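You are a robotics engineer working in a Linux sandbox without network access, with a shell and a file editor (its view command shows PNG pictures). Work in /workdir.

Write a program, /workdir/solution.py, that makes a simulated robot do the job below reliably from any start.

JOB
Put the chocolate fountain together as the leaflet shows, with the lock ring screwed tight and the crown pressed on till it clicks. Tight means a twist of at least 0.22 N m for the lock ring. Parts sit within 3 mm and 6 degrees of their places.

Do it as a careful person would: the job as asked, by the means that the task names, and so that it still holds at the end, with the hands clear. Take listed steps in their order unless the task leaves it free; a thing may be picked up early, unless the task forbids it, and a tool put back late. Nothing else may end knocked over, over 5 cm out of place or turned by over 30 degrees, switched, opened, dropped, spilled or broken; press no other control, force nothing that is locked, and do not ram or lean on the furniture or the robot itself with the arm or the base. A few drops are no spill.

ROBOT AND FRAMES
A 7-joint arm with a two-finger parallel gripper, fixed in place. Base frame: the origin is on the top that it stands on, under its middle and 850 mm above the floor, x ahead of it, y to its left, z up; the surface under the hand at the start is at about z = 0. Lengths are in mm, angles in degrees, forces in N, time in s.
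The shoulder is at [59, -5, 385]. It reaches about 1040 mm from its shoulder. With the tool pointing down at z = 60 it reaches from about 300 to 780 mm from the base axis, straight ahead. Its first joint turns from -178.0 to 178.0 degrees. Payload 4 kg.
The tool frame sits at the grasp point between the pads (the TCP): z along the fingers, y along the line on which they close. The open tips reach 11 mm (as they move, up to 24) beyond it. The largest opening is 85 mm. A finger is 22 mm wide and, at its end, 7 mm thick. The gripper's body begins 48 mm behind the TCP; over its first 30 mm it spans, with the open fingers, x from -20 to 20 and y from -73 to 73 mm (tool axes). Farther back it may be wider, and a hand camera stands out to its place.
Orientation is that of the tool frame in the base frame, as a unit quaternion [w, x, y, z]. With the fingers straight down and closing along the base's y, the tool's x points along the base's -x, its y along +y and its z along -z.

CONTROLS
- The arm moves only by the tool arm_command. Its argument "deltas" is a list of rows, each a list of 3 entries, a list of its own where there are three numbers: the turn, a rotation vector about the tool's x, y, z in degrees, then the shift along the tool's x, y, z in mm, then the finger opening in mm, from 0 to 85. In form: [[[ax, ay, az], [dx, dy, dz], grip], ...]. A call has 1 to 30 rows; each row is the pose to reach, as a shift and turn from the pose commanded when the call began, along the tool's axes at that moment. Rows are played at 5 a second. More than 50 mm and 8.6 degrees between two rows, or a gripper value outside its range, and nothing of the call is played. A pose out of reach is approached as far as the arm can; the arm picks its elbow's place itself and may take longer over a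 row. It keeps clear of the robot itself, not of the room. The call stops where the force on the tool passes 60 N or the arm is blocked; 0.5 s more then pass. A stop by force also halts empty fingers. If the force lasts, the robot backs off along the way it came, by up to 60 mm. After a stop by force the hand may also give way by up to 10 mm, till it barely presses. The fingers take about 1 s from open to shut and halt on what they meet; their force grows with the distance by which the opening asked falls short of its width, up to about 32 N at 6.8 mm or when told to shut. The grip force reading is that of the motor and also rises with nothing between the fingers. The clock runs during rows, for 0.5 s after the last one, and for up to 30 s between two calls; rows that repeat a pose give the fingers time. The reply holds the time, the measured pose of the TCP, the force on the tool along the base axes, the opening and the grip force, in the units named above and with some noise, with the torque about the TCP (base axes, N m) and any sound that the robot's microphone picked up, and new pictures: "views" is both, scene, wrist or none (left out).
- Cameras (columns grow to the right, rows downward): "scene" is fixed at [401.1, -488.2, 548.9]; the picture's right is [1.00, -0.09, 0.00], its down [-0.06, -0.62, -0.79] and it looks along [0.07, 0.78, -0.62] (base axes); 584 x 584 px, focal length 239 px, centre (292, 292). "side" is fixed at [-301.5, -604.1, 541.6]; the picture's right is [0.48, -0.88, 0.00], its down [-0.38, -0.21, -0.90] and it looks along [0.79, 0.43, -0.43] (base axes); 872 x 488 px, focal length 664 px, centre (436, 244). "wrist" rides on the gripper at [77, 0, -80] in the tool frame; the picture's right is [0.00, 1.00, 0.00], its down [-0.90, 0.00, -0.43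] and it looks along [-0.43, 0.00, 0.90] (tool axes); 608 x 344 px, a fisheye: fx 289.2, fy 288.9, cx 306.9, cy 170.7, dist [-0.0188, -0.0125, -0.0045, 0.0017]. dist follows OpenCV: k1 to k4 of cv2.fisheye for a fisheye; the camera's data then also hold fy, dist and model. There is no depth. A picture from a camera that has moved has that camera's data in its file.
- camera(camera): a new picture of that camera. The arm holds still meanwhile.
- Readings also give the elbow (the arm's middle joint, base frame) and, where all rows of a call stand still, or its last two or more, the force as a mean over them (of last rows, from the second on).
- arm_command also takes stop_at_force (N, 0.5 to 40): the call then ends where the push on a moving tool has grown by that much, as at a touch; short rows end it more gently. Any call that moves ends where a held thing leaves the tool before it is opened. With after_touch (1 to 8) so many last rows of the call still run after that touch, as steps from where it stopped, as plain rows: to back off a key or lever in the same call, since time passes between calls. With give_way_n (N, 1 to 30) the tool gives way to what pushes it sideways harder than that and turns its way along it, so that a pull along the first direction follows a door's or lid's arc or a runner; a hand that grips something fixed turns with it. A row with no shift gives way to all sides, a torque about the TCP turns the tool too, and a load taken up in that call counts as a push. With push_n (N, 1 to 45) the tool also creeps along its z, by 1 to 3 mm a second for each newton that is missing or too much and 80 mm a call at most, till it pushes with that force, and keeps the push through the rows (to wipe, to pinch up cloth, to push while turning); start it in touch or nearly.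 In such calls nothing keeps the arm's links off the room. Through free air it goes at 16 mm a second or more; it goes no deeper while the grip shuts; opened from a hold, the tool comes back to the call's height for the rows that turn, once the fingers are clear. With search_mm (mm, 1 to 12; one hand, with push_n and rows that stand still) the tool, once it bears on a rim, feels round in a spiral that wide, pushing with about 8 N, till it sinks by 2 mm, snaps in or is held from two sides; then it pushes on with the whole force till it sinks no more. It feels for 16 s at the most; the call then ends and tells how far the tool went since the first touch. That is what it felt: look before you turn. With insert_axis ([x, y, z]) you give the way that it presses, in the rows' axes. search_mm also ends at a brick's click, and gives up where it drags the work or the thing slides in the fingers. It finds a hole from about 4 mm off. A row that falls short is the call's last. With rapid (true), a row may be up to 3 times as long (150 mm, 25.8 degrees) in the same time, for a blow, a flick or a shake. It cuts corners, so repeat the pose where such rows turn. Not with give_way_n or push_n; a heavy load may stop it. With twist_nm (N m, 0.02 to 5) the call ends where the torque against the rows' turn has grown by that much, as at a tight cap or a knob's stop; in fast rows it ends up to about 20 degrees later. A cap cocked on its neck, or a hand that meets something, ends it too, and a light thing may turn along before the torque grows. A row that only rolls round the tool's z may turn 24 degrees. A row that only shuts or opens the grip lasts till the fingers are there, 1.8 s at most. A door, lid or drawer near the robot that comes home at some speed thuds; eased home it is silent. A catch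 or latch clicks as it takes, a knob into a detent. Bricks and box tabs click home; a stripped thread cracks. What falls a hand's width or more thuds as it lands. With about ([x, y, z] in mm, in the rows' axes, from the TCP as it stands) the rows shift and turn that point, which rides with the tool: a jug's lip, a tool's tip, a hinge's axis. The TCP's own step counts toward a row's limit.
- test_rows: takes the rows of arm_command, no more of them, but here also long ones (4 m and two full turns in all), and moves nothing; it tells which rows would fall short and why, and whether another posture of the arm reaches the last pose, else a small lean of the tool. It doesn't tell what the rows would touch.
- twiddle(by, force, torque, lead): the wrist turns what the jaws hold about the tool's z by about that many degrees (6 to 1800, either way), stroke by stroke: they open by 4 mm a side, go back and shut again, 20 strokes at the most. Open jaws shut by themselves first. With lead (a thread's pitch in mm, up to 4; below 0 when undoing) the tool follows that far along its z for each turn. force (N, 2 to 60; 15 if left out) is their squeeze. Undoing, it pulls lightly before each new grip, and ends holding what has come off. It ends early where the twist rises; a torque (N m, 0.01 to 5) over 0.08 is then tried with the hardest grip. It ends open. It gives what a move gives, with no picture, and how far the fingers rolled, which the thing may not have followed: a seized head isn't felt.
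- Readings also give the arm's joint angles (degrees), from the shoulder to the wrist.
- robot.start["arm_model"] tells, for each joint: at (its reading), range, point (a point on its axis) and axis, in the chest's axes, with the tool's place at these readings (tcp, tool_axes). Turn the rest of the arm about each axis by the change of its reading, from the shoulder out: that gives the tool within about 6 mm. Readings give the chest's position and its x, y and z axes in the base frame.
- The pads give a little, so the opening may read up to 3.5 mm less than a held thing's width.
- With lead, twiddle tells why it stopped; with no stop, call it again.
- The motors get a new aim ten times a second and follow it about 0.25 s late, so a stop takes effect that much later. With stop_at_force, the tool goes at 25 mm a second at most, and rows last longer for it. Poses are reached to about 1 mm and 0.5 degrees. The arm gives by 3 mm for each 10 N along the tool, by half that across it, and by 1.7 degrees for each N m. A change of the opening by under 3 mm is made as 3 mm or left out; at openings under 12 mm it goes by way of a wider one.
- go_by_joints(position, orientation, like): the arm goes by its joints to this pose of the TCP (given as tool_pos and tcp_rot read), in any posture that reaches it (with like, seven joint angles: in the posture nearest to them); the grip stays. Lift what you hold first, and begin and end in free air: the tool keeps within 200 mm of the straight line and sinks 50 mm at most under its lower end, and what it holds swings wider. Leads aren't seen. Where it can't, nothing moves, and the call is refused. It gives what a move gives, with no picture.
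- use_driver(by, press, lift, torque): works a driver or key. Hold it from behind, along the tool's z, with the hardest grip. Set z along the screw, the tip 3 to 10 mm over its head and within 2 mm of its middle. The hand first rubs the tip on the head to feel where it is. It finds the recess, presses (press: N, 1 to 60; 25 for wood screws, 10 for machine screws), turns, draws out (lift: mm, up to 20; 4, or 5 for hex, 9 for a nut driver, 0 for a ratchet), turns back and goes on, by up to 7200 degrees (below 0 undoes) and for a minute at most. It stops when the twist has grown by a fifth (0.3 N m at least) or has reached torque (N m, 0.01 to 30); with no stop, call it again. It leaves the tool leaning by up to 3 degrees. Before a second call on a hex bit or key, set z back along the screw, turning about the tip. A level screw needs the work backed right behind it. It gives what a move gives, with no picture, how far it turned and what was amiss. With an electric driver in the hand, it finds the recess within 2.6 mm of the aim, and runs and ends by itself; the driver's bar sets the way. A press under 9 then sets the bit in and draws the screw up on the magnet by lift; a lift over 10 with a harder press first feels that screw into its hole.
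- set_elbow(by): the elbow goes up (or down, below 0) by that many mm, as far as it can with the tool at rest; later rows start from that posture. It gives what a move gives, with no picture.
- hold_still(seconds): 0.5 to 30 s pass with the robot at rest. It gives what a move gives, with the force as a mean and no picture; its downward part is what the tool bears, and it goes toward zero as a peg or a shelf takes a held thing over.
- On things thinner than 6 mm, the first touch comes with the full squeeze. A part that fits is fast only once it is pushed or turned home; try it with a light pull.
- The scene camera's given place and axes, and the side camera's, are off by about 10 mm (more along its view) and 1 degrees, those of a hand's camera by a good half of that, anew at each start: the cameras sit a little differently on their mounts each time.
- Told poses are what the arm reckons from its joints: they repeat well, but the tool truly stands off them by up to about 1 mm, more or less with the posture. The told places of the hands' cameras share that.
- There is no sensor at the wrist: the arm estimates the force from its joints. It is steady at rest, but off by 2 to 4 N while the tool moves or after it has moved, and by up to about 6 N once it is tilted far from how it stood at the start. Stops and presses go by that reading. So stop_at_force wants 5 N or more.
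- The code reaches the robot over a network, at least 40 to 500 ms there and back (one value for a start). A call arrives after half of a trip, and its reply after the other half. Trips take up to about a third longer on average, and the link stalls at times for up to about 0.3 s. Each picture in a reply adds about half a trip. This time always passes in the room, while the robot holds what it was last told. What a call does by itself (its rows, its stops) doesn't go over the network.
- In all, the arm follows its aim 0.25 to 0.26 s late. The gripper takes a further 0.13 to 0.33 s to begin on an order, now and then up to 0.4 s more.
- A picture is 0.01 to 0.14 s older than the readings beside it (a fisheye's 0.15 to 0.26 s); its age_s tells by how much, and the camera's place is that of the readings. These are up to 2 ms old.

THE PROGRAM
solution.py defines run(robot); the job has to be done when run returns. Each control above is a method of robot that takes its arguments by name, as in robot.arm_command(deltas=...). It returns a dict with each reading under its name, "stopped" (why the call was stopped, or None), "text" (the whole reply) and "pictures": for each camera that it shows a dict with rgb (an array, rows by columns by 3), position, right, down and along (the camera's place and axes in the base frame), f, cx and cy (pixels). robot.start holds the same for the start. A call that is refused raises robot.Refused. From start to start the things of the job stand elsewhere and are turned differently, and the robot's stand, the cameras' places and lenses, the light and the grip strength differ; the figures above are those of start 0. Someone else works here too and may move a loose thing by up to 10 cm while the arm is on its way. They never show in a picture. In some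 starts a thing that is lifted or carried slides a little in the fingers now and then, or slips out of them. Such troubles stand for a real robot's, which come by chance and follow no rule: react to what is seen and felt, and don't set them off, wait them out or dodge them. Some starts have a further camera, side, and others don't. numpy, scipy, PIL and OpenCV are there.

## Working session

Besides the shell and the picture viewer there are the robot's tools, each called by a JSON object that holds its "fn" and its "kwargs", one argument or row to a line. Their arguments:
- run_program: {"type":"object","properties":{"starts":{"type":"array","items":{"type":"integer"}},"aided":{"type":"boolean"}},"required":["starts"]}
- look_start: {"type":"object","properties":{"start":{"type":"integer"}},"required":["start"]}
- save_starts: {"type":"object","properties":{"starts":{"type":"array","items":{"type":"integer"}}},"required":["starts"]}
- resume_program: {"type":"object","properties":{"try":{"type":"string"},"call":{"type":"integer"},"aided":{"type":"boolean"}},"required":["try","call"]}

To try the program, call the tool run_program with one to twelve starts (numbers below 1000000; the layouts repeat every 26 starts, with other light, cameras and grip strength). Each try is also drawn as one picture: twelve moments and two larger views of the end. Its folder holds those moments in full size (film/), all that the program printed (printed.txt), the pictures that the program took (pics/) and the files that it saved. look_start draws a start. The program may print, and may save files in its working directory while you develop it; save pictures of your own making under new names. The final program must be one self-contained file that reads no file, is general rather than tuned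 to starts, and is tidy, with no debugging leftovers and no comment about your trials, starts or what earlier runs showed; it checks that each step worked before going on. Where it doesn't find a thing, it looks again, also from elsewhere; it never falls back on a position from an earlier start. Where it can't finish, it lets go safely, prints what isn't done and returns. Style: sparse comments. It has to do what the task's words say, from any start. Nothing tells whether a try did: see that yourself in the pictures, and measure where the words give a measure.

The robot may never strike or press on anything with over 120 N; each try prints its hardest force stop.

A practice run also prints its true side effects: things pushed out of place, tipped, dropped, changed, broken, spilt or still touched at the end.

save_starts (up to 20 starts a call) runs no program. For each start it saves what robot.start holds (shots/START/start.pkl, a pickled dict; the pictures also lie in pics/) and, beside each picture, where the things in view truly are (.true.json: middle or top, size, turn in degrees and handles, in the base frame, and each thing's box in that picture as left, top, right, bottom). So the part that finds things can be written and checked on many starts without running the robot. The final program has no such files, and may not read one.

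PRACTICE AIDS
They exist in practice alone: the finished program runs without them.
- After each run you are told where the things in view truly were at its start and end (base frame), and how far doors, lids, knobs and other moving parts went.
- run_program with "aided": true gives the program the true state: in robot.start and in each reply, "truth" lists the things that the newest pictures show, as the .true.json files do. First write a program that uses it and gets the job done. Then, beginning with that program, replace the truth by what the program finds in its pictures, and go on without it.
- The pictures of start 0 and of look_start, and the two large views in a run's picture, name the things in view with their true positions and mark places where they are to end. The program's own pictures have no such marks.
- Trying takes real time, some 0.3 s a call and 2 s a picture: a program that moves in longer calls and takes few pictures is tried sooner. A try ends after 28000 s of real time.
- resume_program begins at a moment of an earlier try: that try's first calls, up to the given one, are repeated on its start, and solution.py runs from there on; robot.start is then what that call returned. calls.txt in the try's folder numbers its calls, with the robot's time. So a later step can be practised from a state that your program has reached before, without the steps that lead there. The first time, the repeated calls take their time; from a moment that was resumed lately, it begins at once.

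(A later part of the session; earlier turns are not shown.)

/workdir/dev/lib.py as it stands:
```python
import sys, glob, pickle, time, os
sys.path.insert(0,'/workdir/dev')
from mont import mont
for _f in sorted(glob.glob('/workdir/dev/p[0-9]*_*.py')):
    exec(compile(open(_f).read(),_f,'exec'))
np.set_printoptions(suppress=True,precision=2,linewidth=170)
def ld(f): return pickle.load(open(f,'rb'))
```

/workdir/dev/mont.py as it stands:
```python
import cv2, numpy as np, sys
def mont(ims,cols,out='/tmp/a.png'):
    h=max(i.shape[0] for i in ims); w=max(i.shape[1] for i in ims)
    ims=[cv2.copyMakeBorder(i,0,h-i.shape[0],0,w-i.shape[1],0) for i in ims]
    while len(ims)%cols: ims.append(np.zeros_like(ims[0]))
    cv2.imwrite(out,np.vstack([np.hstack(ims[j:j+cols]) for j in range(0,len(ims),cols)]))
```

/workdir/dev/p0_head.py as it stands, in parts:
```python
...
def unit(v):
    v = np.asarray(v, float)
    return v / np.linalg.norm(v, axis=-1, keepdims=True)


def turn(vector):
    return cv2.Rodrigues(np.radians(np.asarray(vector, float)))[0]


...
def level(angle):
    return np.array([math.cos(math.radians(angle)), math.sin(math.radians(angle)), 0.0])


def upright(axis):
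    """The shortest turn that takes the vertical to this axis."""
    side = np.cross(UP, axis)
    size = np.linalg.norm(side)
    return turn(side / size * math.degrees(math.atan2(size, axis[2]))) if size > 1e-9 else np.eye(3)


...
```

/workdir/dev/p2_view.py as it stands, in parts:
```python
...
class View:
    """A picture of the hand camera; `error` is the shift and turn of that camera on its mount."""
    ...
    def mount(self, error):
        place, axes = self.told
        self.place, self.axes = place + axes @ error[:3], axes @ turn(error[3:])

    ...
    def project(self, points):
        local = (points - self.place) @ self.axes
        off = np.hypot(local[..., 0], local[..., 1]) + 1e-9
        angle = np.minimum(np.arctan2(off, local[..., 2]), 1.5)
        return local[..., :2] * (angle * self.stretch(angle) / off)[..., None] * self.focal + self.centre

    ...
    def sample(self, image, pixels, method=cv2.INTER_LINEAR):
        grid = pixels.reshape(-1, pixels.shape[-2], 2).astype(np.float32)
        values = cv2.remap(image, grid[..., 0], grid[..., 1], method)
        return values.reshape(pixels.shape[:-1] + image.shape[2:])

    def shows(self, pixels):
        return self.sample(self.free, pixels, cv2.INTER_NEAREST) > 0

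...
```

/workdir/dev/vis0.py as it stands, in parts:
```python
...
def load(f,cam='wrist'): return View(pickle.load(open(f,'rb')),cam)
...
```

```bash
cd /workdir; cat > dev/p1_shapes.py <<'E'


# ---------------------------------------------------------------- parts

class Shape:
    """A section as (radius, height) corners, with the rims and the walls whose outlines show as edges."""
    CELL = 0.25

    def __init__(self, name, section, rims, walls=()):
        self.name, self.section = name, np.array(section, float)
        self.rims, self.walls = np.array(rims, float), np.array(walls, float).reshape(-1, 4)
        self.radius, self.height = self.section.max(0)
        cells = np.zeros((int(self.height / self.CELL) + 3, int(self.radius / self.CELL) + 3), np.uint8)
        cv2.fillPoly(cells, [np.round(self.section / self.CELL + [0, 1]).astype(np.int32)], 1)
        self.cells = cv2.erode(cells, np.ones((5, 5), np.uint8))

    def holds(self, radius, height):
        rows, columns = self.cells.shape
        return self.cells[np.clip(height / self.CELL + 1.5, 0, rows - 1).astype(int),
                          np.clip(radius / self.CELL + 0.5, 0, columns - 1).astype(int)] > 0


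def tier_shape(name, skirt, collar, bore, shoulder, top):
    dome = [(collar + (skirt - collar) * s, shoulder * (1 - s * s) + 1.5 * s * s) for s in (1, 0.75, 0.5, 0.25, 0)]
    section = [(skirt, 0), *dome, (collar, top), (bore, top), (bore, shoulder - 3), (skirt - 8, 0)]
    return Shape(name, section, [(skirt, 0.5), (collar, top), (bore, top), (collar, shoulder)],
                 [(collar, shoulder, collar, top)])


BASE = Shape("base", [(0, 0), (73, 0), (68.5, 66), (66, 70), (20, 70), (20, 95), (17, 95), (17, 78), (0, 78)],
             [(73, 0), (68.5, 66), (66, 70), (20, 70), (20, 95), (17, 95)], [(73, 0, 68.5, 66), (20, 70, 20, 95)])
BASIN = Shape("basin", [(21, 0), (85, 0), (91, 36), (88, 36), (82, 3), (21, 3)],
              [(91, 36), (88, 36), (21, 3)])
RING = Shape("lock ring", [(20.3, 0), (29, 0), (29, 14), (20.3, 14)],
             [(29, 14), (20.3, 14), (29, 0), (20.3, 0)], [(29, 0, 29, 14)])
AUGER = Shape("auger", [(0, 0), (12, 0), (12, 20), (9, 20), (9, 122), (5, 122), (5, 140), (0, 140)],
              [(12, 0), (12, 20), (5, 140)], [(12, 0, 12, 20), (5, 123, 5, 140)])
COLUMN = Shape("column", [(13, 0), (16, 0), (16, 17), (25, 17), (25, 49), (21.5, 49), (21.5, 82), (18.5, 82),
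                          (18.5, 113), (16, 113), (16, 144), (13, 144)],
               [(25, 17), (25, 49), (21.5, 82), (18.5, 113), (16, 144), (13, 144)],
               [(25, 17, 25, 49), (21.5, 49, 21.5, 82), (18.5, 82, 18.5, 113), (16, 113, 16, 144)])
LARGE = tier_shape("large tier", 62, 26, 22, 20, 32)
MEDIUM = tier_shape("medium tier", 50, 23, 19, 17, 29)
SMALL = tier_shape("small tier", 38, 20, 16.5, 15, 27)
CROWN = Shape("crown", [(17, 0), (20, 0), (24, 20), (20.8, 20), (14, 10), (17, 9)],
              [(24, 20), (20.8, 20), (14, 10)])


class Solid:
    """A part where it stands."""

    def __init__(self, shape, foot, axis=UP):
        self.shape, self.foot, self.axis = shape, np.array(foot, float), unit(axis)
        self.axes = upright(self.axis)

    def at(self, height):
        return self.foot + self.axis * height

    def world(self, points):
        return points @ self.axes.T + self.foot

    def local(self, points):
        return (points - self.foot) @ self.axes

    def moved(self, shift, tilt=(0, 0)):
        """Shifted, and tilted about its top."""
        axis = turn([*tilt, 0]) @ self.axis
        return Solid(self.shape, self.at(self.shape.height) + shift - axis * self.shape.height, axis)

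    def hides(self, points, eye):
        start, way = self.local(points), unit(eye - points) @ self.axes
        steps = np.arange(1.2, 200, 1.2)
        x, y, z = (start[:, k, None] + way[:, k, None] * steps for k in range(3))
        return self.shape.holds(np.hypot(x, y), z).any(1)

    def outline(self, eye, spacing):
        """Points on the rims and wall outlines, in the part's axes, and the directions of these lines."""
        eye = self.local(eye)
        points, ways = [], []
        for radius, height in self.shape.rims:
            angle = np.linspace(0, 2 * np.pi, max(16, min(120, int(2 * np.pi * radius / spacing))), endpoint=False)
            points.append(np.column_stack([radius * np.cos(angle), radius * np.sin(angle), 0 * angle + height]))
            ways.append(np.column_stack([-np.sin(angle), np.cos(angle), 0 * angle]))
        for r0, z0, r1, z1 in self.shape.walls:
            slope = (r1 - r0) / (z1 - z0)
            facing = (r0 + slope * (eye[2] - z0)) / max(np.hypot(*eye[:2]), 1e-6)
            for side in (-1, 1) if abs(facing) < 0.8 else ():
                out = level(math.degrees(math.atan2(eye[1], eye[0]) + side * math.acos(facing)))
                rise = np.arange(1.5, z1 - z0 - 1, spacing)[:, None]
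                points.append(out * (r0 + slope * rise) + UP * (z0 + rise))
                ways.append(np.tile(out * slope + UP, (len(rise), 1)))
        return np.vstack(points), np.vstack(ways)
E
cat > dev/p4_fit.py <<'E'


# ---------------------------------------------------------------- fitting outlines to edges

def seen_outline(view, solid, others):
    """The outline's points that the camera can see, in the part's axes, and the normals to it in the picture."""
    spacing = 3.0 * np.linalg.norm(solid.at(solid.shape.height) - view.place) / view.focal[0]
    points, ways = solid.outline(view.place, spacing)
    pixels = view.project(solid.world(points))
    along = view.project(solid.world(points + 0.1 * ways)) - pixels
    keep = view.shows(pixels)
    for body in (solid, *others):
        keep[keep] = ~body.hides(solid.world(points[keep]), view.place)
    return points[keep], unit(along[keep, ::-1] * [1, -1])


def edges_across(view, pixels, normals, reach):
    """Offsets of the edges along each normal and their strengths, from 0 to 1."""
    offsets = np.arange(-reach - 1, reach + 1.1, 0.5)
    line = pixels[:, None] + offsets[:, None] * normals[:, None]
    aside = (normals[:, ::-1] * [1.3, -1.3])[:, None]
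    colour = sum(view.sample(view.colour, line + k * aside) for k in (-1, 0, 1)) / 3
    slope = np.linalg.norm(colour[:, 2:] - colour[:, :-2], axis=-1)
    before, here, after = slope[:, :-2], slope[:, 1:-1], slope[:, 2:]
    peak = (here > before) & (here >= after) & view.shows(line[:, 2:-2])
    faint = 3.0 + 0.06 * colour[:, 2:-2].mean(-1)
    shift = 0.25 * (after - before) / np.maximum(2 * here - before - after, 1e-6)
    return offsets[2:-2] + peak * shift, peak * here ** 2 / (here ** 2 + faint ** 2)


def closeness(offsets, strengths, expected, width):
    return strengths * np.exp(-0.5 * ((offsets - expected[:, None]) / width) ** 2)


def best_shift(offsets, strengths, slopes, span):
    """The values of the first two unknowns, within the span, that bring most of the outline onto edges."""
    reach = np.abs(offsets).max()
    grid = np.arange(-reach, reach + 0.5, 0.5)
    table = np.stack([closeness(offsets, strengths, np.full(len(offsets), at), 1.0).max(1) for at in grid], 1)
    steps = np.linspace(-span, span, 2 * int(reach) + 1)
    shifts = np.array([(x, y) for x in steps for y in steps if math.hypot(x, y) <= span])
    columns = np.clip(np.round((shifts @ slopes[:, :2].T + reach) * 2), 0, len(grid) - 1).astype(int)
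    return shifts[table[np.arange(len(table)), columns].sum(1).argmax()]


def align(arrange, spread, others=(), span=0.0):
    """Finds the unknowns for which the (view, solid) pairs of arrange(unknowns) lie on edges.

    Returns them with the share of the outline that has found an edge, and the outline's length in points.
    """
    spread = np.array(spread, float)
    guess = np.zeros(len(spread))
    support, count = 0.0, 0
    for widths in ((2.0, 1.4, 1.0), (1.4, 1.0, 0.8), (0.8, 0.7, 0.6)):
        pairs = arrange(guess)
        outlines = [seen_outline(view, solid, [*others, *(s for v, s in pairs if v is view and s is not solid)])
                    for view, solid in pairs]
        normals = np.vstack([normal for _, normal in outlines])
        count = len(normals)
        if count < 15:
            return guess, 0.0, count

        def drawn(unknowns):
            return [view.project(solid.world(points)) for (view, solid), (points, _) in zip(arrange(unknowns), outlines)]

        nudged = [np.vstack(drawn(guess + nudge)) for nudge in np.eye(len(guess)) * 0.05]
        pixels = drawn(guess)
        slopes = np.stack([((moved - np.vstack(pixels)) * normals).sum(1) / 0.05 for moved in nudged], 1)
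        reach = max(5, math.ceil(span * np.hypot(*slopes[:, :2].T).max()) + 2)
        found = [edges_across(view, at, normal, reach)
                 for (view, _), at, (_, normal) in zip(pairs, pixels, outlines) if len(at)]
        offsets, strengths = (np.vstack(part) for part in zip(*found))
        step = np.zeros(len(guess))
        if span:
            step[:2], span = best_shift(offsets, strengths, slopes, span), 0.0
        for width in np.repeat(widths, 3):
            near = closeness(offsets, strengths, slopes @ step, width)
            best = np.arange(count), near.argmax(1)
            weighted = slopes.T * near[best] * 0.3
            step = np.linalg.solve(weighted @ slopes + np.diag(spread ** -2), weighted @ offsets[best] - guess / spread ** 2)
        support = closeness(offsets, strengths, slopes @ step, 0.9).max(1).mean()
        guess = guess + step
    return guess, support, count


Fit = namedtuple("Fit", "solid support count")


def fit(views, solid, span=4.0, rise=1.0, tilt=0.001, others=()):
    """Fits a part to the views; it may lie `span` aside, about `rise` higher or lower and `tilt` askew."""
    def arrange(v):
        return [(view, solid.moved(v[:3], v[3:])) for view in views]

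    values, support, count = align(arrange, [max(span, 0.5)] * 2 + [rise, tilt, tilt], others, span)
    return Fit(solid.moved(values[:3], values[3:]), support, count)
E
cat >> dev/lib.py <<'E'
def overlay(view,solids,sc=3,pad=14,others=(),size=None,dots=True):
    P=[]
    for s in solids:
        pts,_=seen_outline(view,s,[o for o in list(solids)+list(others) if o is not s]); P.append(view.project(s.world(pts)))
    P=np.vstack(P)
    if len(P)==0: return np.zeros((50,50,3),np.uint8)
    lo=np.maximum(P.min(0)-pad,0).astype(int); hi=np.minimum(P.max(0)+pad,[607,343]).astype(int)
    if size: sc=size/max(hi-lo)
    im=(255*(view.rgb[lo[1]:hi[1],lo[0]:hi[0],::-1]/255.)**0.75).astype(np.uint8)
    im=cv2.resize(im,None,fx=sc,fy=sc,interpolation=cv2.INTER_CUBIC)
    if dots:
        for p in P: cv2.circle(im,tuple(np.round(((p-lo+0.5)*sc-0.5)*8).astype(int)),8,(0,0,255),-1,cv2.LINE_AA,3)
    return im
SH={'fountain base':BASE,'fountain basin':BASIN,'lock ring':RING,'fountain auger':AUGER,'fountain column':COLUMN,'large fountain tier':LARGE,'medium fountain tier':MEDIUM,'small fountain tier':SMALL,'fountain crown':CROWN}
def true_solids(s):
    T={}
    for f in glob.glob(f'/workdir/shots/{s%26}/pics/*.true.json'):
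        import json
        J=json.load(open(f)); J=J if isinstance(J,list) else J.get('things',J)
        for t in J: T[t['name']]=t
    return solids_of(T.values())
def solids_of(T):
    out={}
    for t in T:
        if t['name'] in SH:
            sh=SH[t['name']]; c=np.array(t['centre'],float)
            if sh is BASE: c[:2]+=4*level(t['yaw']+90)[:2]
            out[sh]=Solid(sh,[c[0],c[1],t['foot_top_z'][0] if t['tilt']==0 else c[2]-sh.height/2])
    return out
E
cat > /tmp/t.py <<'E'
exec(open('/workdir/dev/lib.py').read())
C=ld('/workdir/runs/018_start13/close.pkl'); e=np.array([-5.95,4.9,-0.5,-0.21,0.01,0.04])
T=true_solids(13); ims=[]
for k in C:
    V=[View(r,e) for r in C[k]]; t=time.time()
    f=fit(V,T[SH[k]],tilt=1); print(k,T[SH[k]].foot,f.solid.foot,f.solid.axis*57.3,round(f.support,2),f.count,round(time.time()-t,2))
    for v in V:
        g=fit([v],f.solid,rise=3); print('    ',g.solid.foot-f.solid.foot,round(g.support,2),g.count)
    ims+=[overlay(v,[f.solid],size=380) for v in V[:4]]
mont(ims[:12],4); mont(ims[12:],4,'/tmp/b.png')
E
python3 /tmp/t.py
```

```text
large fountain tier [442. 193.   2.] [441.96 193.36   3.24] [ 0.11  0.17 57.3 ] 0.62 1931 0.09
     [-0.5  -0.19 -0.14] 0.6 334
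     [ 0.03 -0.15  0.05] 0.64 360
     [ 0.24  0.1  -0.28] 0.62 293
     [-0.11  0.15  0.12] 0.72 360
     [0.02 0.38 0.32] 0.62 293
     [0.44 0.02 0.41] 0.72 293
medium fountain tier [262.  239.    1.5] [261.91 238.8    3.44] [-0.77  1.83 57.27] 0.59 1469 0.06
     [-0.01 -0.32  0.26] 0.61 329
     [-0.18  0.59  0.14] 0.6 270
     [-0.07  0.08  0.03] 0.57 329
     [-0.16  0.18  0.34] 0.58 270
     [0.47 0.26 0.34] 0.73 271
small fountain tier [309.  84.   2.] [308.9   83.95   3.39] [-0.06 -0.27 57.3 ] 0.55 1101 0.04
     [-0.08 -0.2  -0.12] 0.5 305
     [0.16 0.3  0.23] 0.58 249
     [-0.2   0.68 -0.89] 0.54 302
     [ 0.23 -0.1   0.1 ] 0.65 245
lock ring [509.  62.   2.] [509.07  61.92   3.73] [ 0.22  0.29 57.3 ] 0.46 1597 0.06
     [-0.47 -0.16  0.36] 0.45 290
     [0.15 0.42 0.85] 0.46 285
     [ 0.25  0.   -0.19] 0.55 251
     [ 0.5  -0.98  3.8 ] 0.45 287
     [ 0.11 -0.09  0.26] 0.55 247
     [ 0.43  0.02 -0.13] 0.56 251
fountain crown [366.  -8.   0.] [366.03  -7.99   1.5 ] [ 0.6   0.05 57.3 ] 0.61 795 0.03
     [0.14 0.11 0.6 ] 0.59 215
     [0.03 0.24 0.21] 0.52 183
     [-0.09 -0.2   0.5 ] 0.74 215
     [0.24 0.14 0.19] 0.63 183
fountain base [596.14 200.     0.  ] [595.44 199.83  -0.26] [ 0.21 -0.32 57.3 ] 0.43 2406 0.1
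     [-0.11  1.19  0.83] 0.37 400
     [ 0.08  0.14 -0.03] 0.5 552
     [-0.26 -0.34 -0.13] 0.52 489
     [-0.65  0.24 -0.31] 0.38 470
     [ 1.26 -0.64 -1.3 ] 0.49 489
```

View /tmp/a.png

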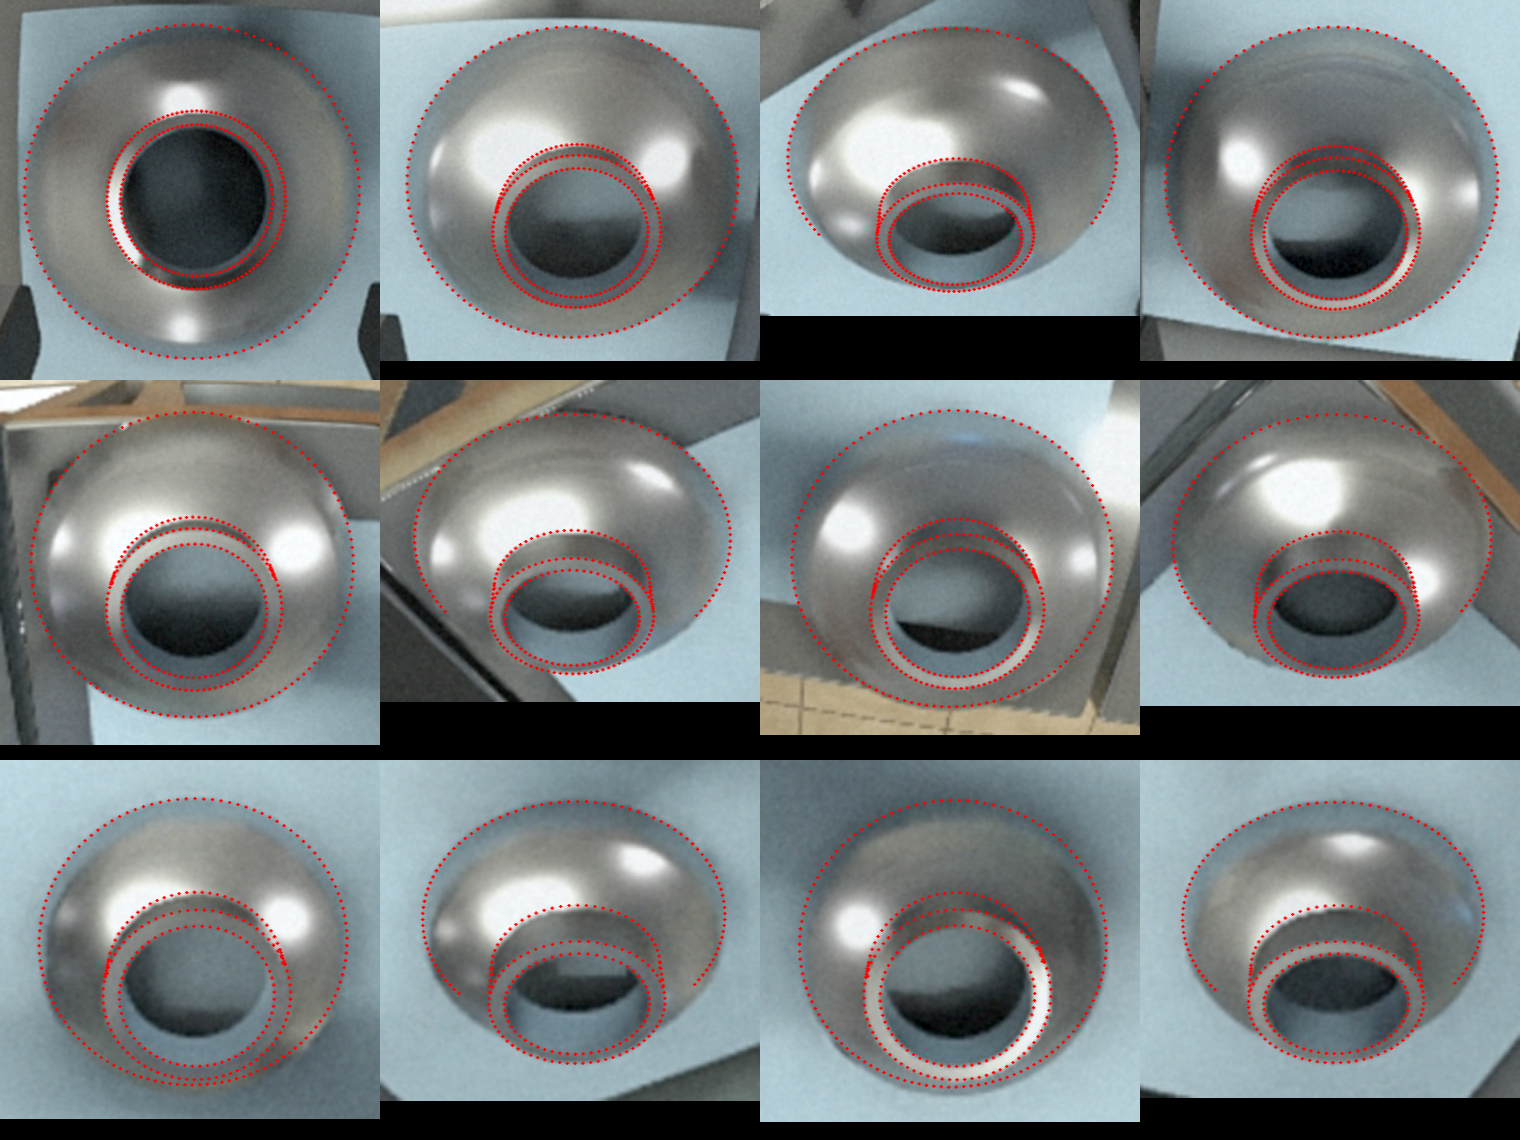

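View /tmp/b.png

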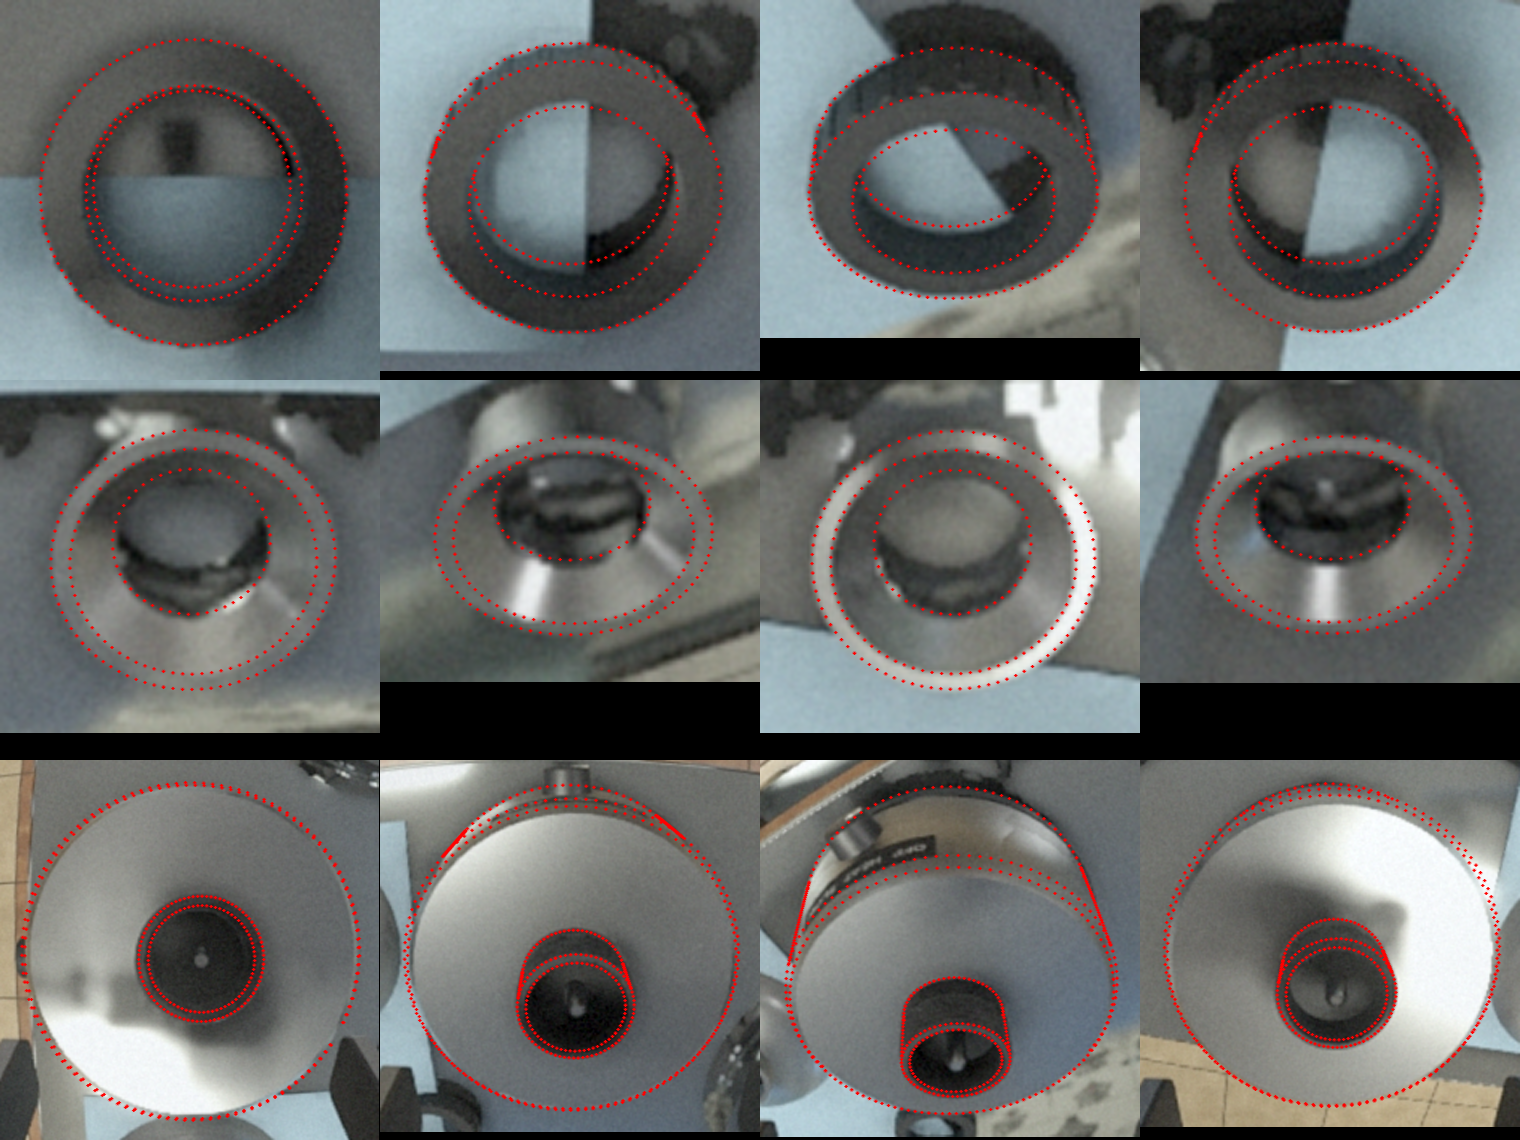

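```bash
cd /workdir; cat >> dev/lib.py <<'E'
def rzmap(pairs,rs,zs,others=()):
    """pairs: (view, solid); support of each circle, visibility from the solid"""
    a=np.linspace(0,2*np.pi,72,endpoint=False); e=np.stack([np.cos(a),np.sin(a),0*a],-1)
    S=np.zeros((len(zs),len(rs)))
    for v,s in pairs:
        g=np.log(v.colour.mean(2)+25); gx=cv2.Sobel(g,cv2.CV_32F,1,0,ksize=3)/8; gy=cv2.Sobel(g,cv2.CV_32F,0,1,ksize=3)/8
        for i,z in enumerate(zs):
            uv=v.project(s.world(rs[:,None,None]*e+UP*z)); t=unit(np.roll(uv,-1,1)-np.roll(uv,1,1))
            A=v.sample(gx,uv,cv2.INTER_CUBIC); B=v.sample(gy,uv,cv2.INTER_CUBIC); gn=A*t[...,1]-B*t[...,0]; gt=A*t[...,0]+B*t[...,1]
            S[i]+=(np.sqrt(np.maximum(gn**2-2*gt**2,0)+1e-4)**0.5*v.shows(uv)).mean(1)
    return S/len(pairs)
def rzshow(S,rs,zs,sh,sc=8,n=10):
    from scipy.ndimage import maximum_filter
    d=rs[1]-rs[0]; m=(S==maximum_filter(S,size=(int(3/d)|1,int(1.5/d)|1))); I=np.argwhere(m); I=I[np.argsort(-S[m])][:n]
    print(sh.name,[(round(float(rs[j]),1),round(float(zs[i]),1),round(float(S[i,j])*1000)) for i,j in I])
    im=cv2.applyColorMap((255*(S-S.min())/(S.max()-S.min())).astype(np.uint8)[::-1],cv2.COLORMAP_VIRIDIS)
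    im=cv2.resize(im,None,fx=sc*d,fy=sc*d,interpolation=cv2.INTER_CUBIC)
    P=np.column_stack([(sh.section[:,0]-rs[0]+d/2)*sc,(zs[-1]-sh.section[:,1]+d/2)*sc]).astype(np.int32)
    cv2.polylines(im,[P],True,(0,0,255),1)
    return im
def bundle(groups,e,zsig=0.001,span=0):
    """groups: list of (views, solid)"""
    def arrange(v):
        out=[]
        for k,(V,s) in enumerate(groups):
            m=s.moved(v[6+3*k:9+3*k])
            for w in V: w.mount(e+v[:6]); out.append((w,m))
        return out
    v,sup,n=align(arrange,[4,4,4,.5,.5,.5]+[3,3,zsig]*len(groups)); arrange(v)
    return e+v[:6],[s.moved(v[6+3*k:9+3*k]) for k,(V,s) in enumerate(groups)],sup
E
cat > /tmp/t.py <<'E'
exec(open('/workdir/dev/lib.py').read())
C=ld('/workdir/runs/018_start13/close.pkl'); e=np.array([-5.95,4.9,-0.5,-0.21,0.01,0.04])
T=true_solids(13); G=[]
for k in C:
    V=[View(r,e) for r in C[k]]; f=fit(V,T[SH[k]],tilt=1); G.append((V,Solid(SH[k],[*f.solid.foot[:2],T[SH[k]].foot[2]],f.solid.axis if SH[k] is MEDIUM else UP)))
e2,S,sup=bundle(G,e,3); print(e2,sup,[s.foot for s in S])
e2,S,sup=bundle(G,e); print(e2,sup,[s.foot for s in S])
ims=[]
for (V,_),s in zip(G,S):
    rs=np.arange(8,s.shape.radius+5,0.25); zs=np.arange(-6,s.shape.height+6,0.25)
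    ims.append(rzshow(rzmap([(v,s) for v in V],rs,zs),rs,zs,s.shape,sc=8 if s.shape is not BASE else 4))
mont(ims,3)
E
python3 /tmp/t.py
```

```text
[-6.2   3.87  0.36 -0.36  0.07  0.05] 0.535173844217212 [array([442.03, 193.39,   2.29]), array([261.87, 238.78,   2.55]), array([308.82,  83.87,   2.48]), array([509.28,  61.92,   2.85]), array([366.21,  -7.98,   0.55]), array([595.51, 199.61,  -0.84])]
[-6.2   4.78  0.66  0.03  0.07 -0.  ] 0.5172390281622229 [array([442.07, 193.41,   2.  ]), array([261.73, 238.67,   1.5 ]), array([308.82,  83.88,   2.  ]), array([509.2 ,  61.81,   2.  ]), array([366.19,  -8.02,   0.  ]), array([595.69, 200.33,  -0.  ])]
large tier [(22.8, 17.2, 353), (22.2, 32.0, 326), (62.0, 0.0, 303), (26.0, 31.8, 287), (21.0, 25.2, 235), (26.8, 23.2, 230), (16.0, 24.2, 208), (54.8, 9.5, 203), (25.5, 0.5, 180), (31.2, 9.2, 177)]
medium tier [(20.0, 14.5, 353), (19.2, 29.5, 336), (23.0, 29.2, 311), (50.2, 1.8, 248), (23.2, 19.8, 242), (42.5, 12.2, 237), (45.0, 9.8, 231), (13.2, 22.0, 226), (21.5, 26.5, 226), (17.0, 34.5, 225)]
small tier [(16.5, 12.8, 352), (16.2, 27.2, 336), (20.0, 27.0, 307), (20.5, 18.2, 266), (35.5, 9.2, 254), (38.8, 2.2, 232), (12.0, 22.0, 230), (10.5, 19.8, 222), (35.0, -5.8, 201), (8.2, 1.8, 201)]
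lock ring [(29.0, 14.0, 331), (21.2, 14.0, 291), (21.5, 1.2, 266), (30.8, 5.5, 250), (16.0, 6.8, 222), (29.2, 0.8, 219), (17.5, -0.8, 207), (25.0, 18.5, 207), (25.5, -4.5, 202), (28.0, -5.2, 195)]
crown [(13.5, 11.8, 347), (20.8, 20.2, 322), (24.2, 20.0, 293), (8.2, 4.8, 239), (18.0, -4.8, 232), (8.5, 0.8, 232), (18.8, -1.8, 229), (20.0, -2.2, 228), (10.2, 2.5, 227), (11.8, 5.2, 226)]
base [(17.5, 95.2, 330), (20.0, 94.2, 313), (62.8, 71.0, 262), (21.5, 72.8, 242), (21.5, 80.2, 236), (66.8, 66.8, 210), (68.0, 60.5, 186), (69.0, 56.8, 185), (72.8, 2.2, 182), (72.0, 12.8, 180)]
```

View /tmp/a.png

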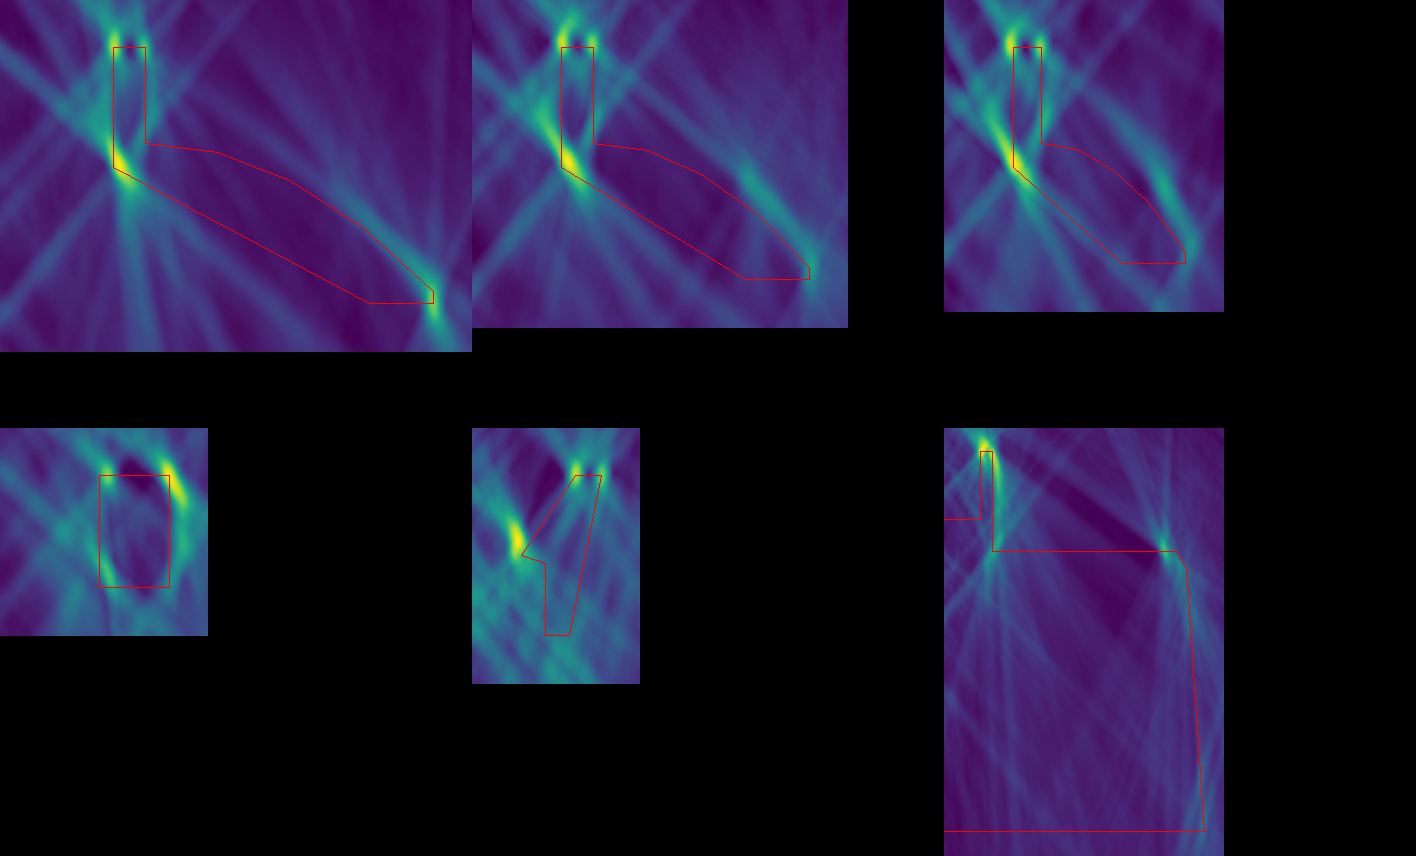

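```bash
cd /workdir; python3 - <<'E'
s=open('/workdir/dev/p1_shapes.py').read()
a=s.index('def tier_shape'); b=s.index('class Solid')
s=s[:a]+'''def tier_shape(name, skirt, collar, bore, shoulder, top):
    dome = [(collar + (skirt - collar) * s, shoulder - (shoulder - 1.5) * s ** 2.4) for s in (1, 0.8, 0.6, 0.3, 0)]
    section = [(skirt, 0), *dome, (collar, top), (bore, top), (bore, top - 14), (skirt - 8, 0)]
    return Shape(name, section, [(skirt, 1), (collar, top), (bore, top), (collar, shoulder), (bore, top - 14)],
                 [(collar, shoulder, collar, top)])


BASE = Shape("base", [(0, 0), (73, 0), (68.5, 62), (63, 70), (20, 70), (20, 95), (17.5, 95), (17.5, 78), (0, 78)],
             [(73, 1), (63, 70), (21, 70), (20, 95), (17.5, 95)], [(73, 0, 68.5, 60), (20.5, 70, 20.5, 95)])
BASIN = Shape("basin", [(21, 0), (85, 0), (91, 36), (88, 36), (82, 3), (21, 3)],
              [(91, 36), (88, 36), (21, 3)])
RING = Shape("lock ring", [(21.3, 0), (29, 0), (29, 14), (21.3, 14)],
             [(29, 14), (21.3, 14), (29, 0), (21.3, 0)], [(29, 0, 29, 14)])
AUGER = Shape("auger", [(0, 0), (12, 0), (12, 20), (9, 20), (9, 122), (5, 122), (5, 140), (0, 140)],
              [(12, 0), (12, 20), (5, 140)], [(12, 0, 12, 20), (5, 123, 5, 140)])
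COLUMN = Shape("column", [(13, 0), (16, 0), (16, 17), (25, 17), (25, 49), (21.5, 49), (21.5, 82), (18.5, 82),
                          (18.5, 113), (16, 113), (16, 144), (13, 144)],
               [(25, 17), (25, 49), (21.5, 82), (18.5, 113), (16, 144), (13, 144)],
               [(25, 17, 25, 49), (21.5, 49, 21.5, 82), (18.5, 82, 18.5, 113), (16, 113, 16, 144)])
LARGE = tier_shape("large tier", 62, 26, 22.2, 22, 32)
MEDIUM = tier_shape("medium tier", 50, 23, 19.2, 19, 29)
SMALL = tier_shape("small tier", 38, 20, 16.3, 17, 27)
CROWN = Shape("crown", [(17, 0), (20, 0), (20, 12), (24, 20), (20.8, 20), (13.5, 12), (17, 9)],
              [(24, 20), (20.8, 20), (13.5, 12)])


'''+s[b:]
open('/workdir/dev/p1_shapes.py','w').write(s)
E
cat >> dev/lib.py <<'E'
def refine(pairs,extra=(),walls=()):
    sh=pairs[0][1].shape; out=[]
    import copy
    for kind,item in [('rim',r) for r in list(sh.rims)+list(extra)]+[('wall',w) for w in list(sh.walls)+list(walls)]:
        one=copy.copy(sh); one.rims=np.array([item] if kind=='rim' else []).reshape(-1,2); one.walls=np.array([item] if kind=='wall' else []).reshape(-1,4)
        if kind=='wall': one.rims=np.array([[0.01,-500]])
        def arrange(v):
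            o=[]
            for view,s in pairs:
                m=Solid(one,s.foot+s.axis*v[1],s.axis); k=1+v[0]/item[0]; base=m.axes.copy()
                m.world=lambda P,m=m,k=k: (P*[k,k,1])@m.axes.T+m.foot
                m.hides=lambda P,eye,m=m,k=k,s=s: s.hides(s.world(m.local(P)/[k,k,1]),eye)
                o.append((view,m))
            return o
        v,sup,n=align(arrange,[2,3 if kind=='rim' else 0.01])
        print(f'   {sh.name} {kind} {np.array(item)} -> dr {v[0]:.2f} dz {v[1]:.2f}  support {sup:.2f} n {n}')
E
cat > /tmp/t.py <<'E'
exec(open('/workdir/dev/lib.py').read())
C=ld('/workdir/runs/018_start13/close.pkl'); e=np.array([-6.2,4,0.5,-0.3,0.07,0.04])
T=true_solids(13); G=[]
for k in C:
    V=[View(r,e) for r in C[k]]; f=fit(V,T[SH[k]],tilt=1); G.append((V,Solid(SH[k],[*f.solid.foot[:2],T[SH[k]].foot[2]],f.solid.axis if SH[k] is MEDIUM else UP)))
e2,S,sup=bundle(G,e); print(e2,sup,[s.foot for s in S])
e2,S,sup=bundle(G,e,3); print(e2,sup,[s.foot for s in S])
for (V,_),s in zip(G,S): refine([(v,s) for v in V],extra=[(66.8,66.8),(68,60)] if s.shape is BASE else [])
E
python3 /tmp/t.py; ls runs/005_start0 runs/006_start0 runs/014_start0 runs/015_start0 runs/007_start0 runs/008_start0 | grep pkl | tr '\n' ' '
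```

```text
[-6.53  5.3   1.19  0.21  0.18 -0.02] 0.6248821256857753 [array([442.07, 193.4 ,   2.  ]), array([261.83, 238.72,   1.5 ]), array([308.87,  83.92,   2.  ]), array([509.23,  61.76,   2.  ]), array([366.19,  -8.03,   0.  ]), array([596.04, 199.9 ,  -0.  ])]
[-6.42  5.12  0.94  0.1   0.15  0.01] 0.6323171056595954 [array([442.03, 193.36,   1.97]), array([261.91, 238.8 ,   2.2 ]), array([308.87,  83.92,   2.27]), array([509.24,  61.8 ,   2.42]), array([366.21,  -8.01,   0.3 ]), array([595.98, 199.86,   0.04])]
   large tier rim [62.  1.] -> dr -0.06 dz -0.98  support 0.77 n 614
   large tier rim [26. 32.] -> dr -0.13 dz 0.08  support 0.63 n 578
   large tier rim [22.2 32. ] -> dr 0.05 dz 0.28  support 0.69 n 493
   large tier rim [26. 22.] -> dr -0.22 dz -0.85  support 0.73 n 214
   large tier rim [22.2 18. ] -> dr 0.26 dz 0.26  support 0.83 n 306
   large tier wall [26. 22. 26. 32.] -> dr -0.22 dz -0.00  support 0.31 n 98
   medium tier rim [50.  1.] -> dr 0.03 dz -0.63  support 0.58 n 496
   medium tier rim [23. 29.] -> dr -0.19 dz -0.03  support 0.65 n 404
   medium tier rim [19.2 29. ] -> dr -0.02 dz 0.10  support 0.73 n 337
   medium tier rim [23. 19.] -> dr -0.30 dz -1.02  support 0.71 n 192
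   medium tier rim [19.2 15. ] -> dr 0.29 dz 0.05  support 0.87 n 170
   medium tier wall [23. 19. 23. 29.] -> dr -0.45 dz -0.00  support 0.32 n 108
   small tier rim [38.  1.] -> dr 0.45 dz 0.38  support 0.48 n 371
   small tier rim [20. 27.] -> dr -0.16 dz -0.03  support 0.69 n 282
   small tier rim [16.3 27. ] -> dr -0.08 dz 0.15  support 0.73 n 229
   small tier rim [20. 17.] -> dr -0.04 dz -0.41  support 0.68 n 138
   small tier rim [16.3 13. ] -> dr 0.11 dz 0.28  support 0.90 n 111
   small tier wall [20. 17. 20. 27.] -> dr -0.18 dz -0.00  support 0.32 n 68
   lock ring rim [29. 14.] -> dr 0.05 dz -0.26  support 0.65 n 616
   lock ring rim [21.3 14. ] -> dr 0.02 dz -0.07  support 0.63 n 452
   lock ring rim [29.  0.] -> dr 0.45 dz 1.26  support 0.73 n 226
   lock ring rim [21.3  0. ] -> dr 0.12 dz 0.93  support 0.73 n 279
   lock ring wall [29.  0. 29. 14.] -> dr 0.78 dz 0.00  support 0.50 n 114
   crown rim [24. 20.] -> dr 0.00 dz -0.07  support 0.66 n 331
   crown rim [20.8 20. ] -> dr 0.04 dz -0.04  support 0.70 n 286
   crown rim [13.5 12. ] -> dr -0.12 dz 0.66  support 0.67 n 186
   base rim [73.  1.] -> dr -0.35 dz -0.36  support 0.65 n 151
   base rim [63. 70.] -> dr -0.08 dz 0.56  support 0.63 n 600
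   base rim [21. 70.] -> dr -0.14 dz 0.71  support 0.63 n 182
   base rim [20. 95.] -> dr -0.07 dz -0.60  support 0.63 n 374
   base rim [17.5 95. ] -> dr 0.07 dz -0.26  support 0.61 n 329
   base rim [66.8 66.8] -> dr -0.53 dz 0.24  support 0.47 n 600
   base rim [68 60] -> dr -0.41 dz -1.34  support 0.38 n 67
   base wall [73.   0.  68.5 60. ] -> dr -0.13 dz -0.00  support 0.50 n 244
   base wall [20.5 70.  20.5 95. ] -> dr 0.35 dz -0.00  support 0.59 n 154
auger1.pkl base0.pkl base1.pkl base2.pkl basin1.pkl column1.pkl crown0.pkl largetier0.pkl largetier1.pkl lockring0.pkl lockring1.pkl mediumtier0.pkl smalltier0.pkl smalltier1.pkl s_auger2.pkl s_base.pkl s_col.pkl s_large.pkl s_med.pkl b0.pkl b1.pkl b2.pkl b3.pkl b3s.pkl b4.pkl b4s.pkl b2.pkl b3.pkl b4.pkl b5.pkl r0.pkl r1.pkl r2.pkl r3.pkl r4.pkl r5.pkl r6.pkl r7.pkl a0.pkl a1.pkl a2.pkl a3.pkl a4.pkl a5.pkl a6_t.pkl a7.pkl a_ring.pkl c0.pkl c1.pkl c2.pkl c3.pkl c4.pkl c5.pkl c6.pkl c7_t.pkl c8.pkl k0.pkl k1.pkl k2.pkl k3.pkl k4.pkl l0.pkl l1.pkl l2.pkl l3.pkl l4.pkl l5_t.pkl l6.pkl m0.pkl m1.pkl m2.pkl m3.pkl m4.pkl m5_t.pkl m6.pkl s0.pkl s1.pkl s2.pkl s3.pkl s4.pkl s5_t.pkl s6.pkl 
```

```bash
cd /workdir; python3 - <<'E'
s=open('/workdir/dev/p1_shapes.py').read()
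s=s.replace('''[(skirt, 1), (collar, top), (bore, top), (collar, shoulder), (bore, top - 14)],''','''[(skirt, 0.4), (collar, top), (bore, top), (collar, shoulder), (bore + 0.2, top - 13.8)],''')
s=s.replace('62, 26, 22.2, 22, 32','62, 25.85, 22.2, 21.2, 32').replace('50, 23, 19.2, 19, 29','50, 22.8, 19.2, 18.1, 29').replace('38, 20, 16.3, 17, 27','38, 19.85, 16.2, 16.5, 27')
s=s.replace('''[(0, 0), (73, 0), (68.5, 62), (63, 70), (20, 70), (20, 95), (17.5, 95), (17.5, 78), (0, 78)],
             [(73, 1), (63, 70), (21, 70), (20, 95), (17.5, 95)], [(73, 0, 68.5, 60), (20.5, 70, 20.5, 95)])''','''[(0, 0), (73, 0), (68.4, 60), (66.3, 67), (63, 70), (20.8, 70), (20.8, 90), (20, 95),
                      (17.5, 95), (17.5, 78), (0, 78)],
             [(72.7, 0.5), (63, 70.4), (20.8, 70.4), (20, 94.6), (17.5, 94.8)],
             [(72.9, 0, 68.4, 60), (20.8, 70, 20.8, 92)])''')
s=s.replace('[(29, 14), (21.3, 14), (29, 0), (21.3, 0)], [(29, 0, 29, 14)])','[(29, 14), (21.3, 14), (29.3, 0.8), (21.3, 0.8)], [(29.6, 0, 29.6, 14)])')
s=s.replace('[(24, 20), (20.8, 20), (13.5, 12)])','[(24, 20), (20.8, 20), (13.4, 12.6)])').replace('(13.5, 12), (17, 9)','(13.4, 12.6), (17, 11)')
open('/workdir/dev/p1_shapes.py','w').write(s)
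E
cat > /tmp/t.py <<'E'
exec(open('/workdir/dev/lib.py').read())
e=np.array([2.29,0.03,-3.64,-0.39,0.11,-0.3]); T=true_solids(0)
R='/workdir/runs/'
def L(*n): return [View(ld(R+k+'.pkl'),e) for k in n]
sv=[View(r,e) for r in ld(R+'017_start0/survey.pkl')['views']]
D={BASE:L('005_start0/base0','005_start0/base1','005_start0/base2','006_start0/s_base')+sv[:4],LARGE:L('005_start0/largetier0','005_start0/largetier1','006_start0/s_large')+sv[8:10],SMALL:L('005_start0/smalltier0','005_start0/smalltier1')+sv[8:9],CROWN:L('005_start0/crown0')+sv[8:11],
 BASIN:L('005_start0/basin1','007_start0/b0','007_start0/b1')+sv[:3],COLUMN:L('005_start0/column1','005_start0/auger1','006_start0/s_col','006_start0/s_auger2','014_start0/c0','014_start0/c1')+sv[:3],AUGER:L('005_start0/column1','005_start0/auger1','006_start0/s_col','006_start0/s_auger2','014_start0/a0','014_start0/a1')+sv[:2]}
G=[(D[k],fit(D[k],T[k]).solid) for k in (BASE,LARGE,SMALL,CROWN)]
e,S,sup=bundle(G,e,3); print(e,sup,[s.foot for s in S])
for k in D:
    for v in D[k]: v.mount(e)
refine([(v,S[0]) for v in D[BASE]])
ims=[];o=[]
for k in (BASIN,COLUMN,AUGER):
    s=fit(D[k],T[k],rise=0.01).solid; print(k.name,s.foot,T[k].foot)
    refine([(v,s) for v in D[k]])
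    rs=np.arange(2,s.shape.radius+5,0.25); zs=np.arange(-6,s.shape.height+6,0.25)
    ims.append(rzshow(rzmap([(v,s) for v in D[k]],rs,zs),rs,zs,s.shape,sc=6,n=14))
    o+=[overlay(v,[s],size=400) for v in D[k][:5]]
mont(ims,3); mont(o,5,'/tmp/b.png')
E
python3 /tmp/t.py
```

```text
[ 1.03  0.2  -3.9  -0.35  0.32 -0.21] 0.6571122033437181 [array([ 435.42, -211.49,    0.18]), array([ 621.93, -202.31,    2.4 ]), array([711.41,  51.12,   1.19]), array([ 766.24, -183.83,    2.81])]
   base rim [72.7  0.5] -> dr -1.48 dz 0.45  support 0.43 n 301
   base rim [63.  70.4] -> dr -0.01 dz 0.23  support 0.69 n 789
   base rim [20.8 70.4] -> dr 0.04 dz 0.16  support 0.82 n 163
   base rim [20.  94.6] -> dr 0.28 dz -0.32  support 0.69 n 372
   base rim [17.5 94.8] -> dr 0.14 dz -0.16  support 0.70 n 326
   base wall [72.9  0.  68.4 60. ] -> dr -0.57 dz -0.00  support 0.50 n 382
   base wall [20.8 70.  20.8 92. ] -> dr -0.01 dz -0.00  support 0.52 n 198
basin [ 243.1  -193.45    0.  ] [ 244. -194.    0.]
   basin rim [91. 36.] -> dr 0.01 dz 0.76  support 0.66 n 582
   basin rim [88. 36.] -> dr 0.14 dz 0.58  support 0.66 n 576
   basin rim [21.  3.] -> dr 0.43 dz 0.52  support 0.70 n 284
basin [(21.5, 3.8, 291), (88.0, 36.5, 270), (86.5, 7.8, 250), (91.5, 36.2, 247), (82.0, 13.2, 237), (85.5, -2.5, 229), (88.5, -6.0, 226), (90.8, 28.8, 218), (81.5, -2.5, 214), (76.5, 19.0, 203), (66.8, 11.5, 196), (71.2, -4.2, 180), (74.5, 4.2, 178), (72.8, 3.0, 178)]
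column [  99.25 -172.35    8.  ] [ 100. -173.    8.]
   column rim [25. 17.] -> dr 0.12 dz -0.01  support 0.62 n 264
   column rim [25. 49.] -> dr -0.25 dz 2.10  support 0.55 n 332
   column rim [21.5 82. ] -> dr 0.12 dz 0.88  support 0.56 n 278
   column rim [ 18.5 113. ] -> dr -0.14 dz -0.29  support 0.54 n 237
   column rim [ 16. 144.] -> dr -0.16 dz -0.16  support 0.56 n 296
   column rim [ 13. 144.] -> dr -0.16 dz 0.22  support 0.89 n 209
   column wall [25. 17. 25. 49.] -> dr 0.08 dz 0.00  support 0.49 n 265
   column wall [21.5 49.  21.5 82. ] -> dr 0.83 dz 0.00  support 0.48 n 275
   column wall [ 18.5  82.   18.5 113. ] -> dr 0.77 dz 0.00  support 0.46 n 256
   column wall [ 16. 113.  16. 144.] -> dr 0.20 dz 0.00  support 0.49 n 256
column [(12.5, 144.2, 450), (16.8, 141.0, 241), (25.8, 17.2, 209), (25.8, 19.5, 206), (21.8, 82.8, 196), (18.8, 113.0, 195), (4.5, 135.8, 193), (2.0, 82.5, 191), (24.8, 49.5, 190), (2.0, 133.2, 186), (3.0, 129.0, 184), (25.5, 29.8, 176), (2.0, 47.2, 175), (22.0, 19.2, 174)]
auger [  99.57 -262.41    8.  ] [ 100. -263.    8.]
   auger rim [12.  0.] -> dr -0.46 dz 0.54  support 0.63 n 130
   auger rim [12. 20.] -> dr -0.10 dz -0.29  support 0.58 n 179
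   auger rim [  5. 140.] -> dr 0.25 dz -0.61  support 0.68 n 97
   auger wall [12.  0. 12. 20.] -> dr -0.40 dz 0.00  support 0.49 n 192
   auger wall [  5. 123.   5. 140.] -> dr 0.54 dz 0.00  support 0.31 n 156
auger [(5.2, 140.0, 249), (12.2, 20.0, 209), (13.0, 107.2, 202), (12.8, 33.2, 199), (12.5, 110.8, 195), (12.8, 27.8, 193), (12.2, 68.2, 190), (12.8, 60.2, 181), (12.5, 51.2, 181), (12.5, 84.2, 181), (12.8, 88.2, 179), (12.8, 97.8, 177), (13.0, 41.5, 176), (2.0, 85.5, 174)]
```

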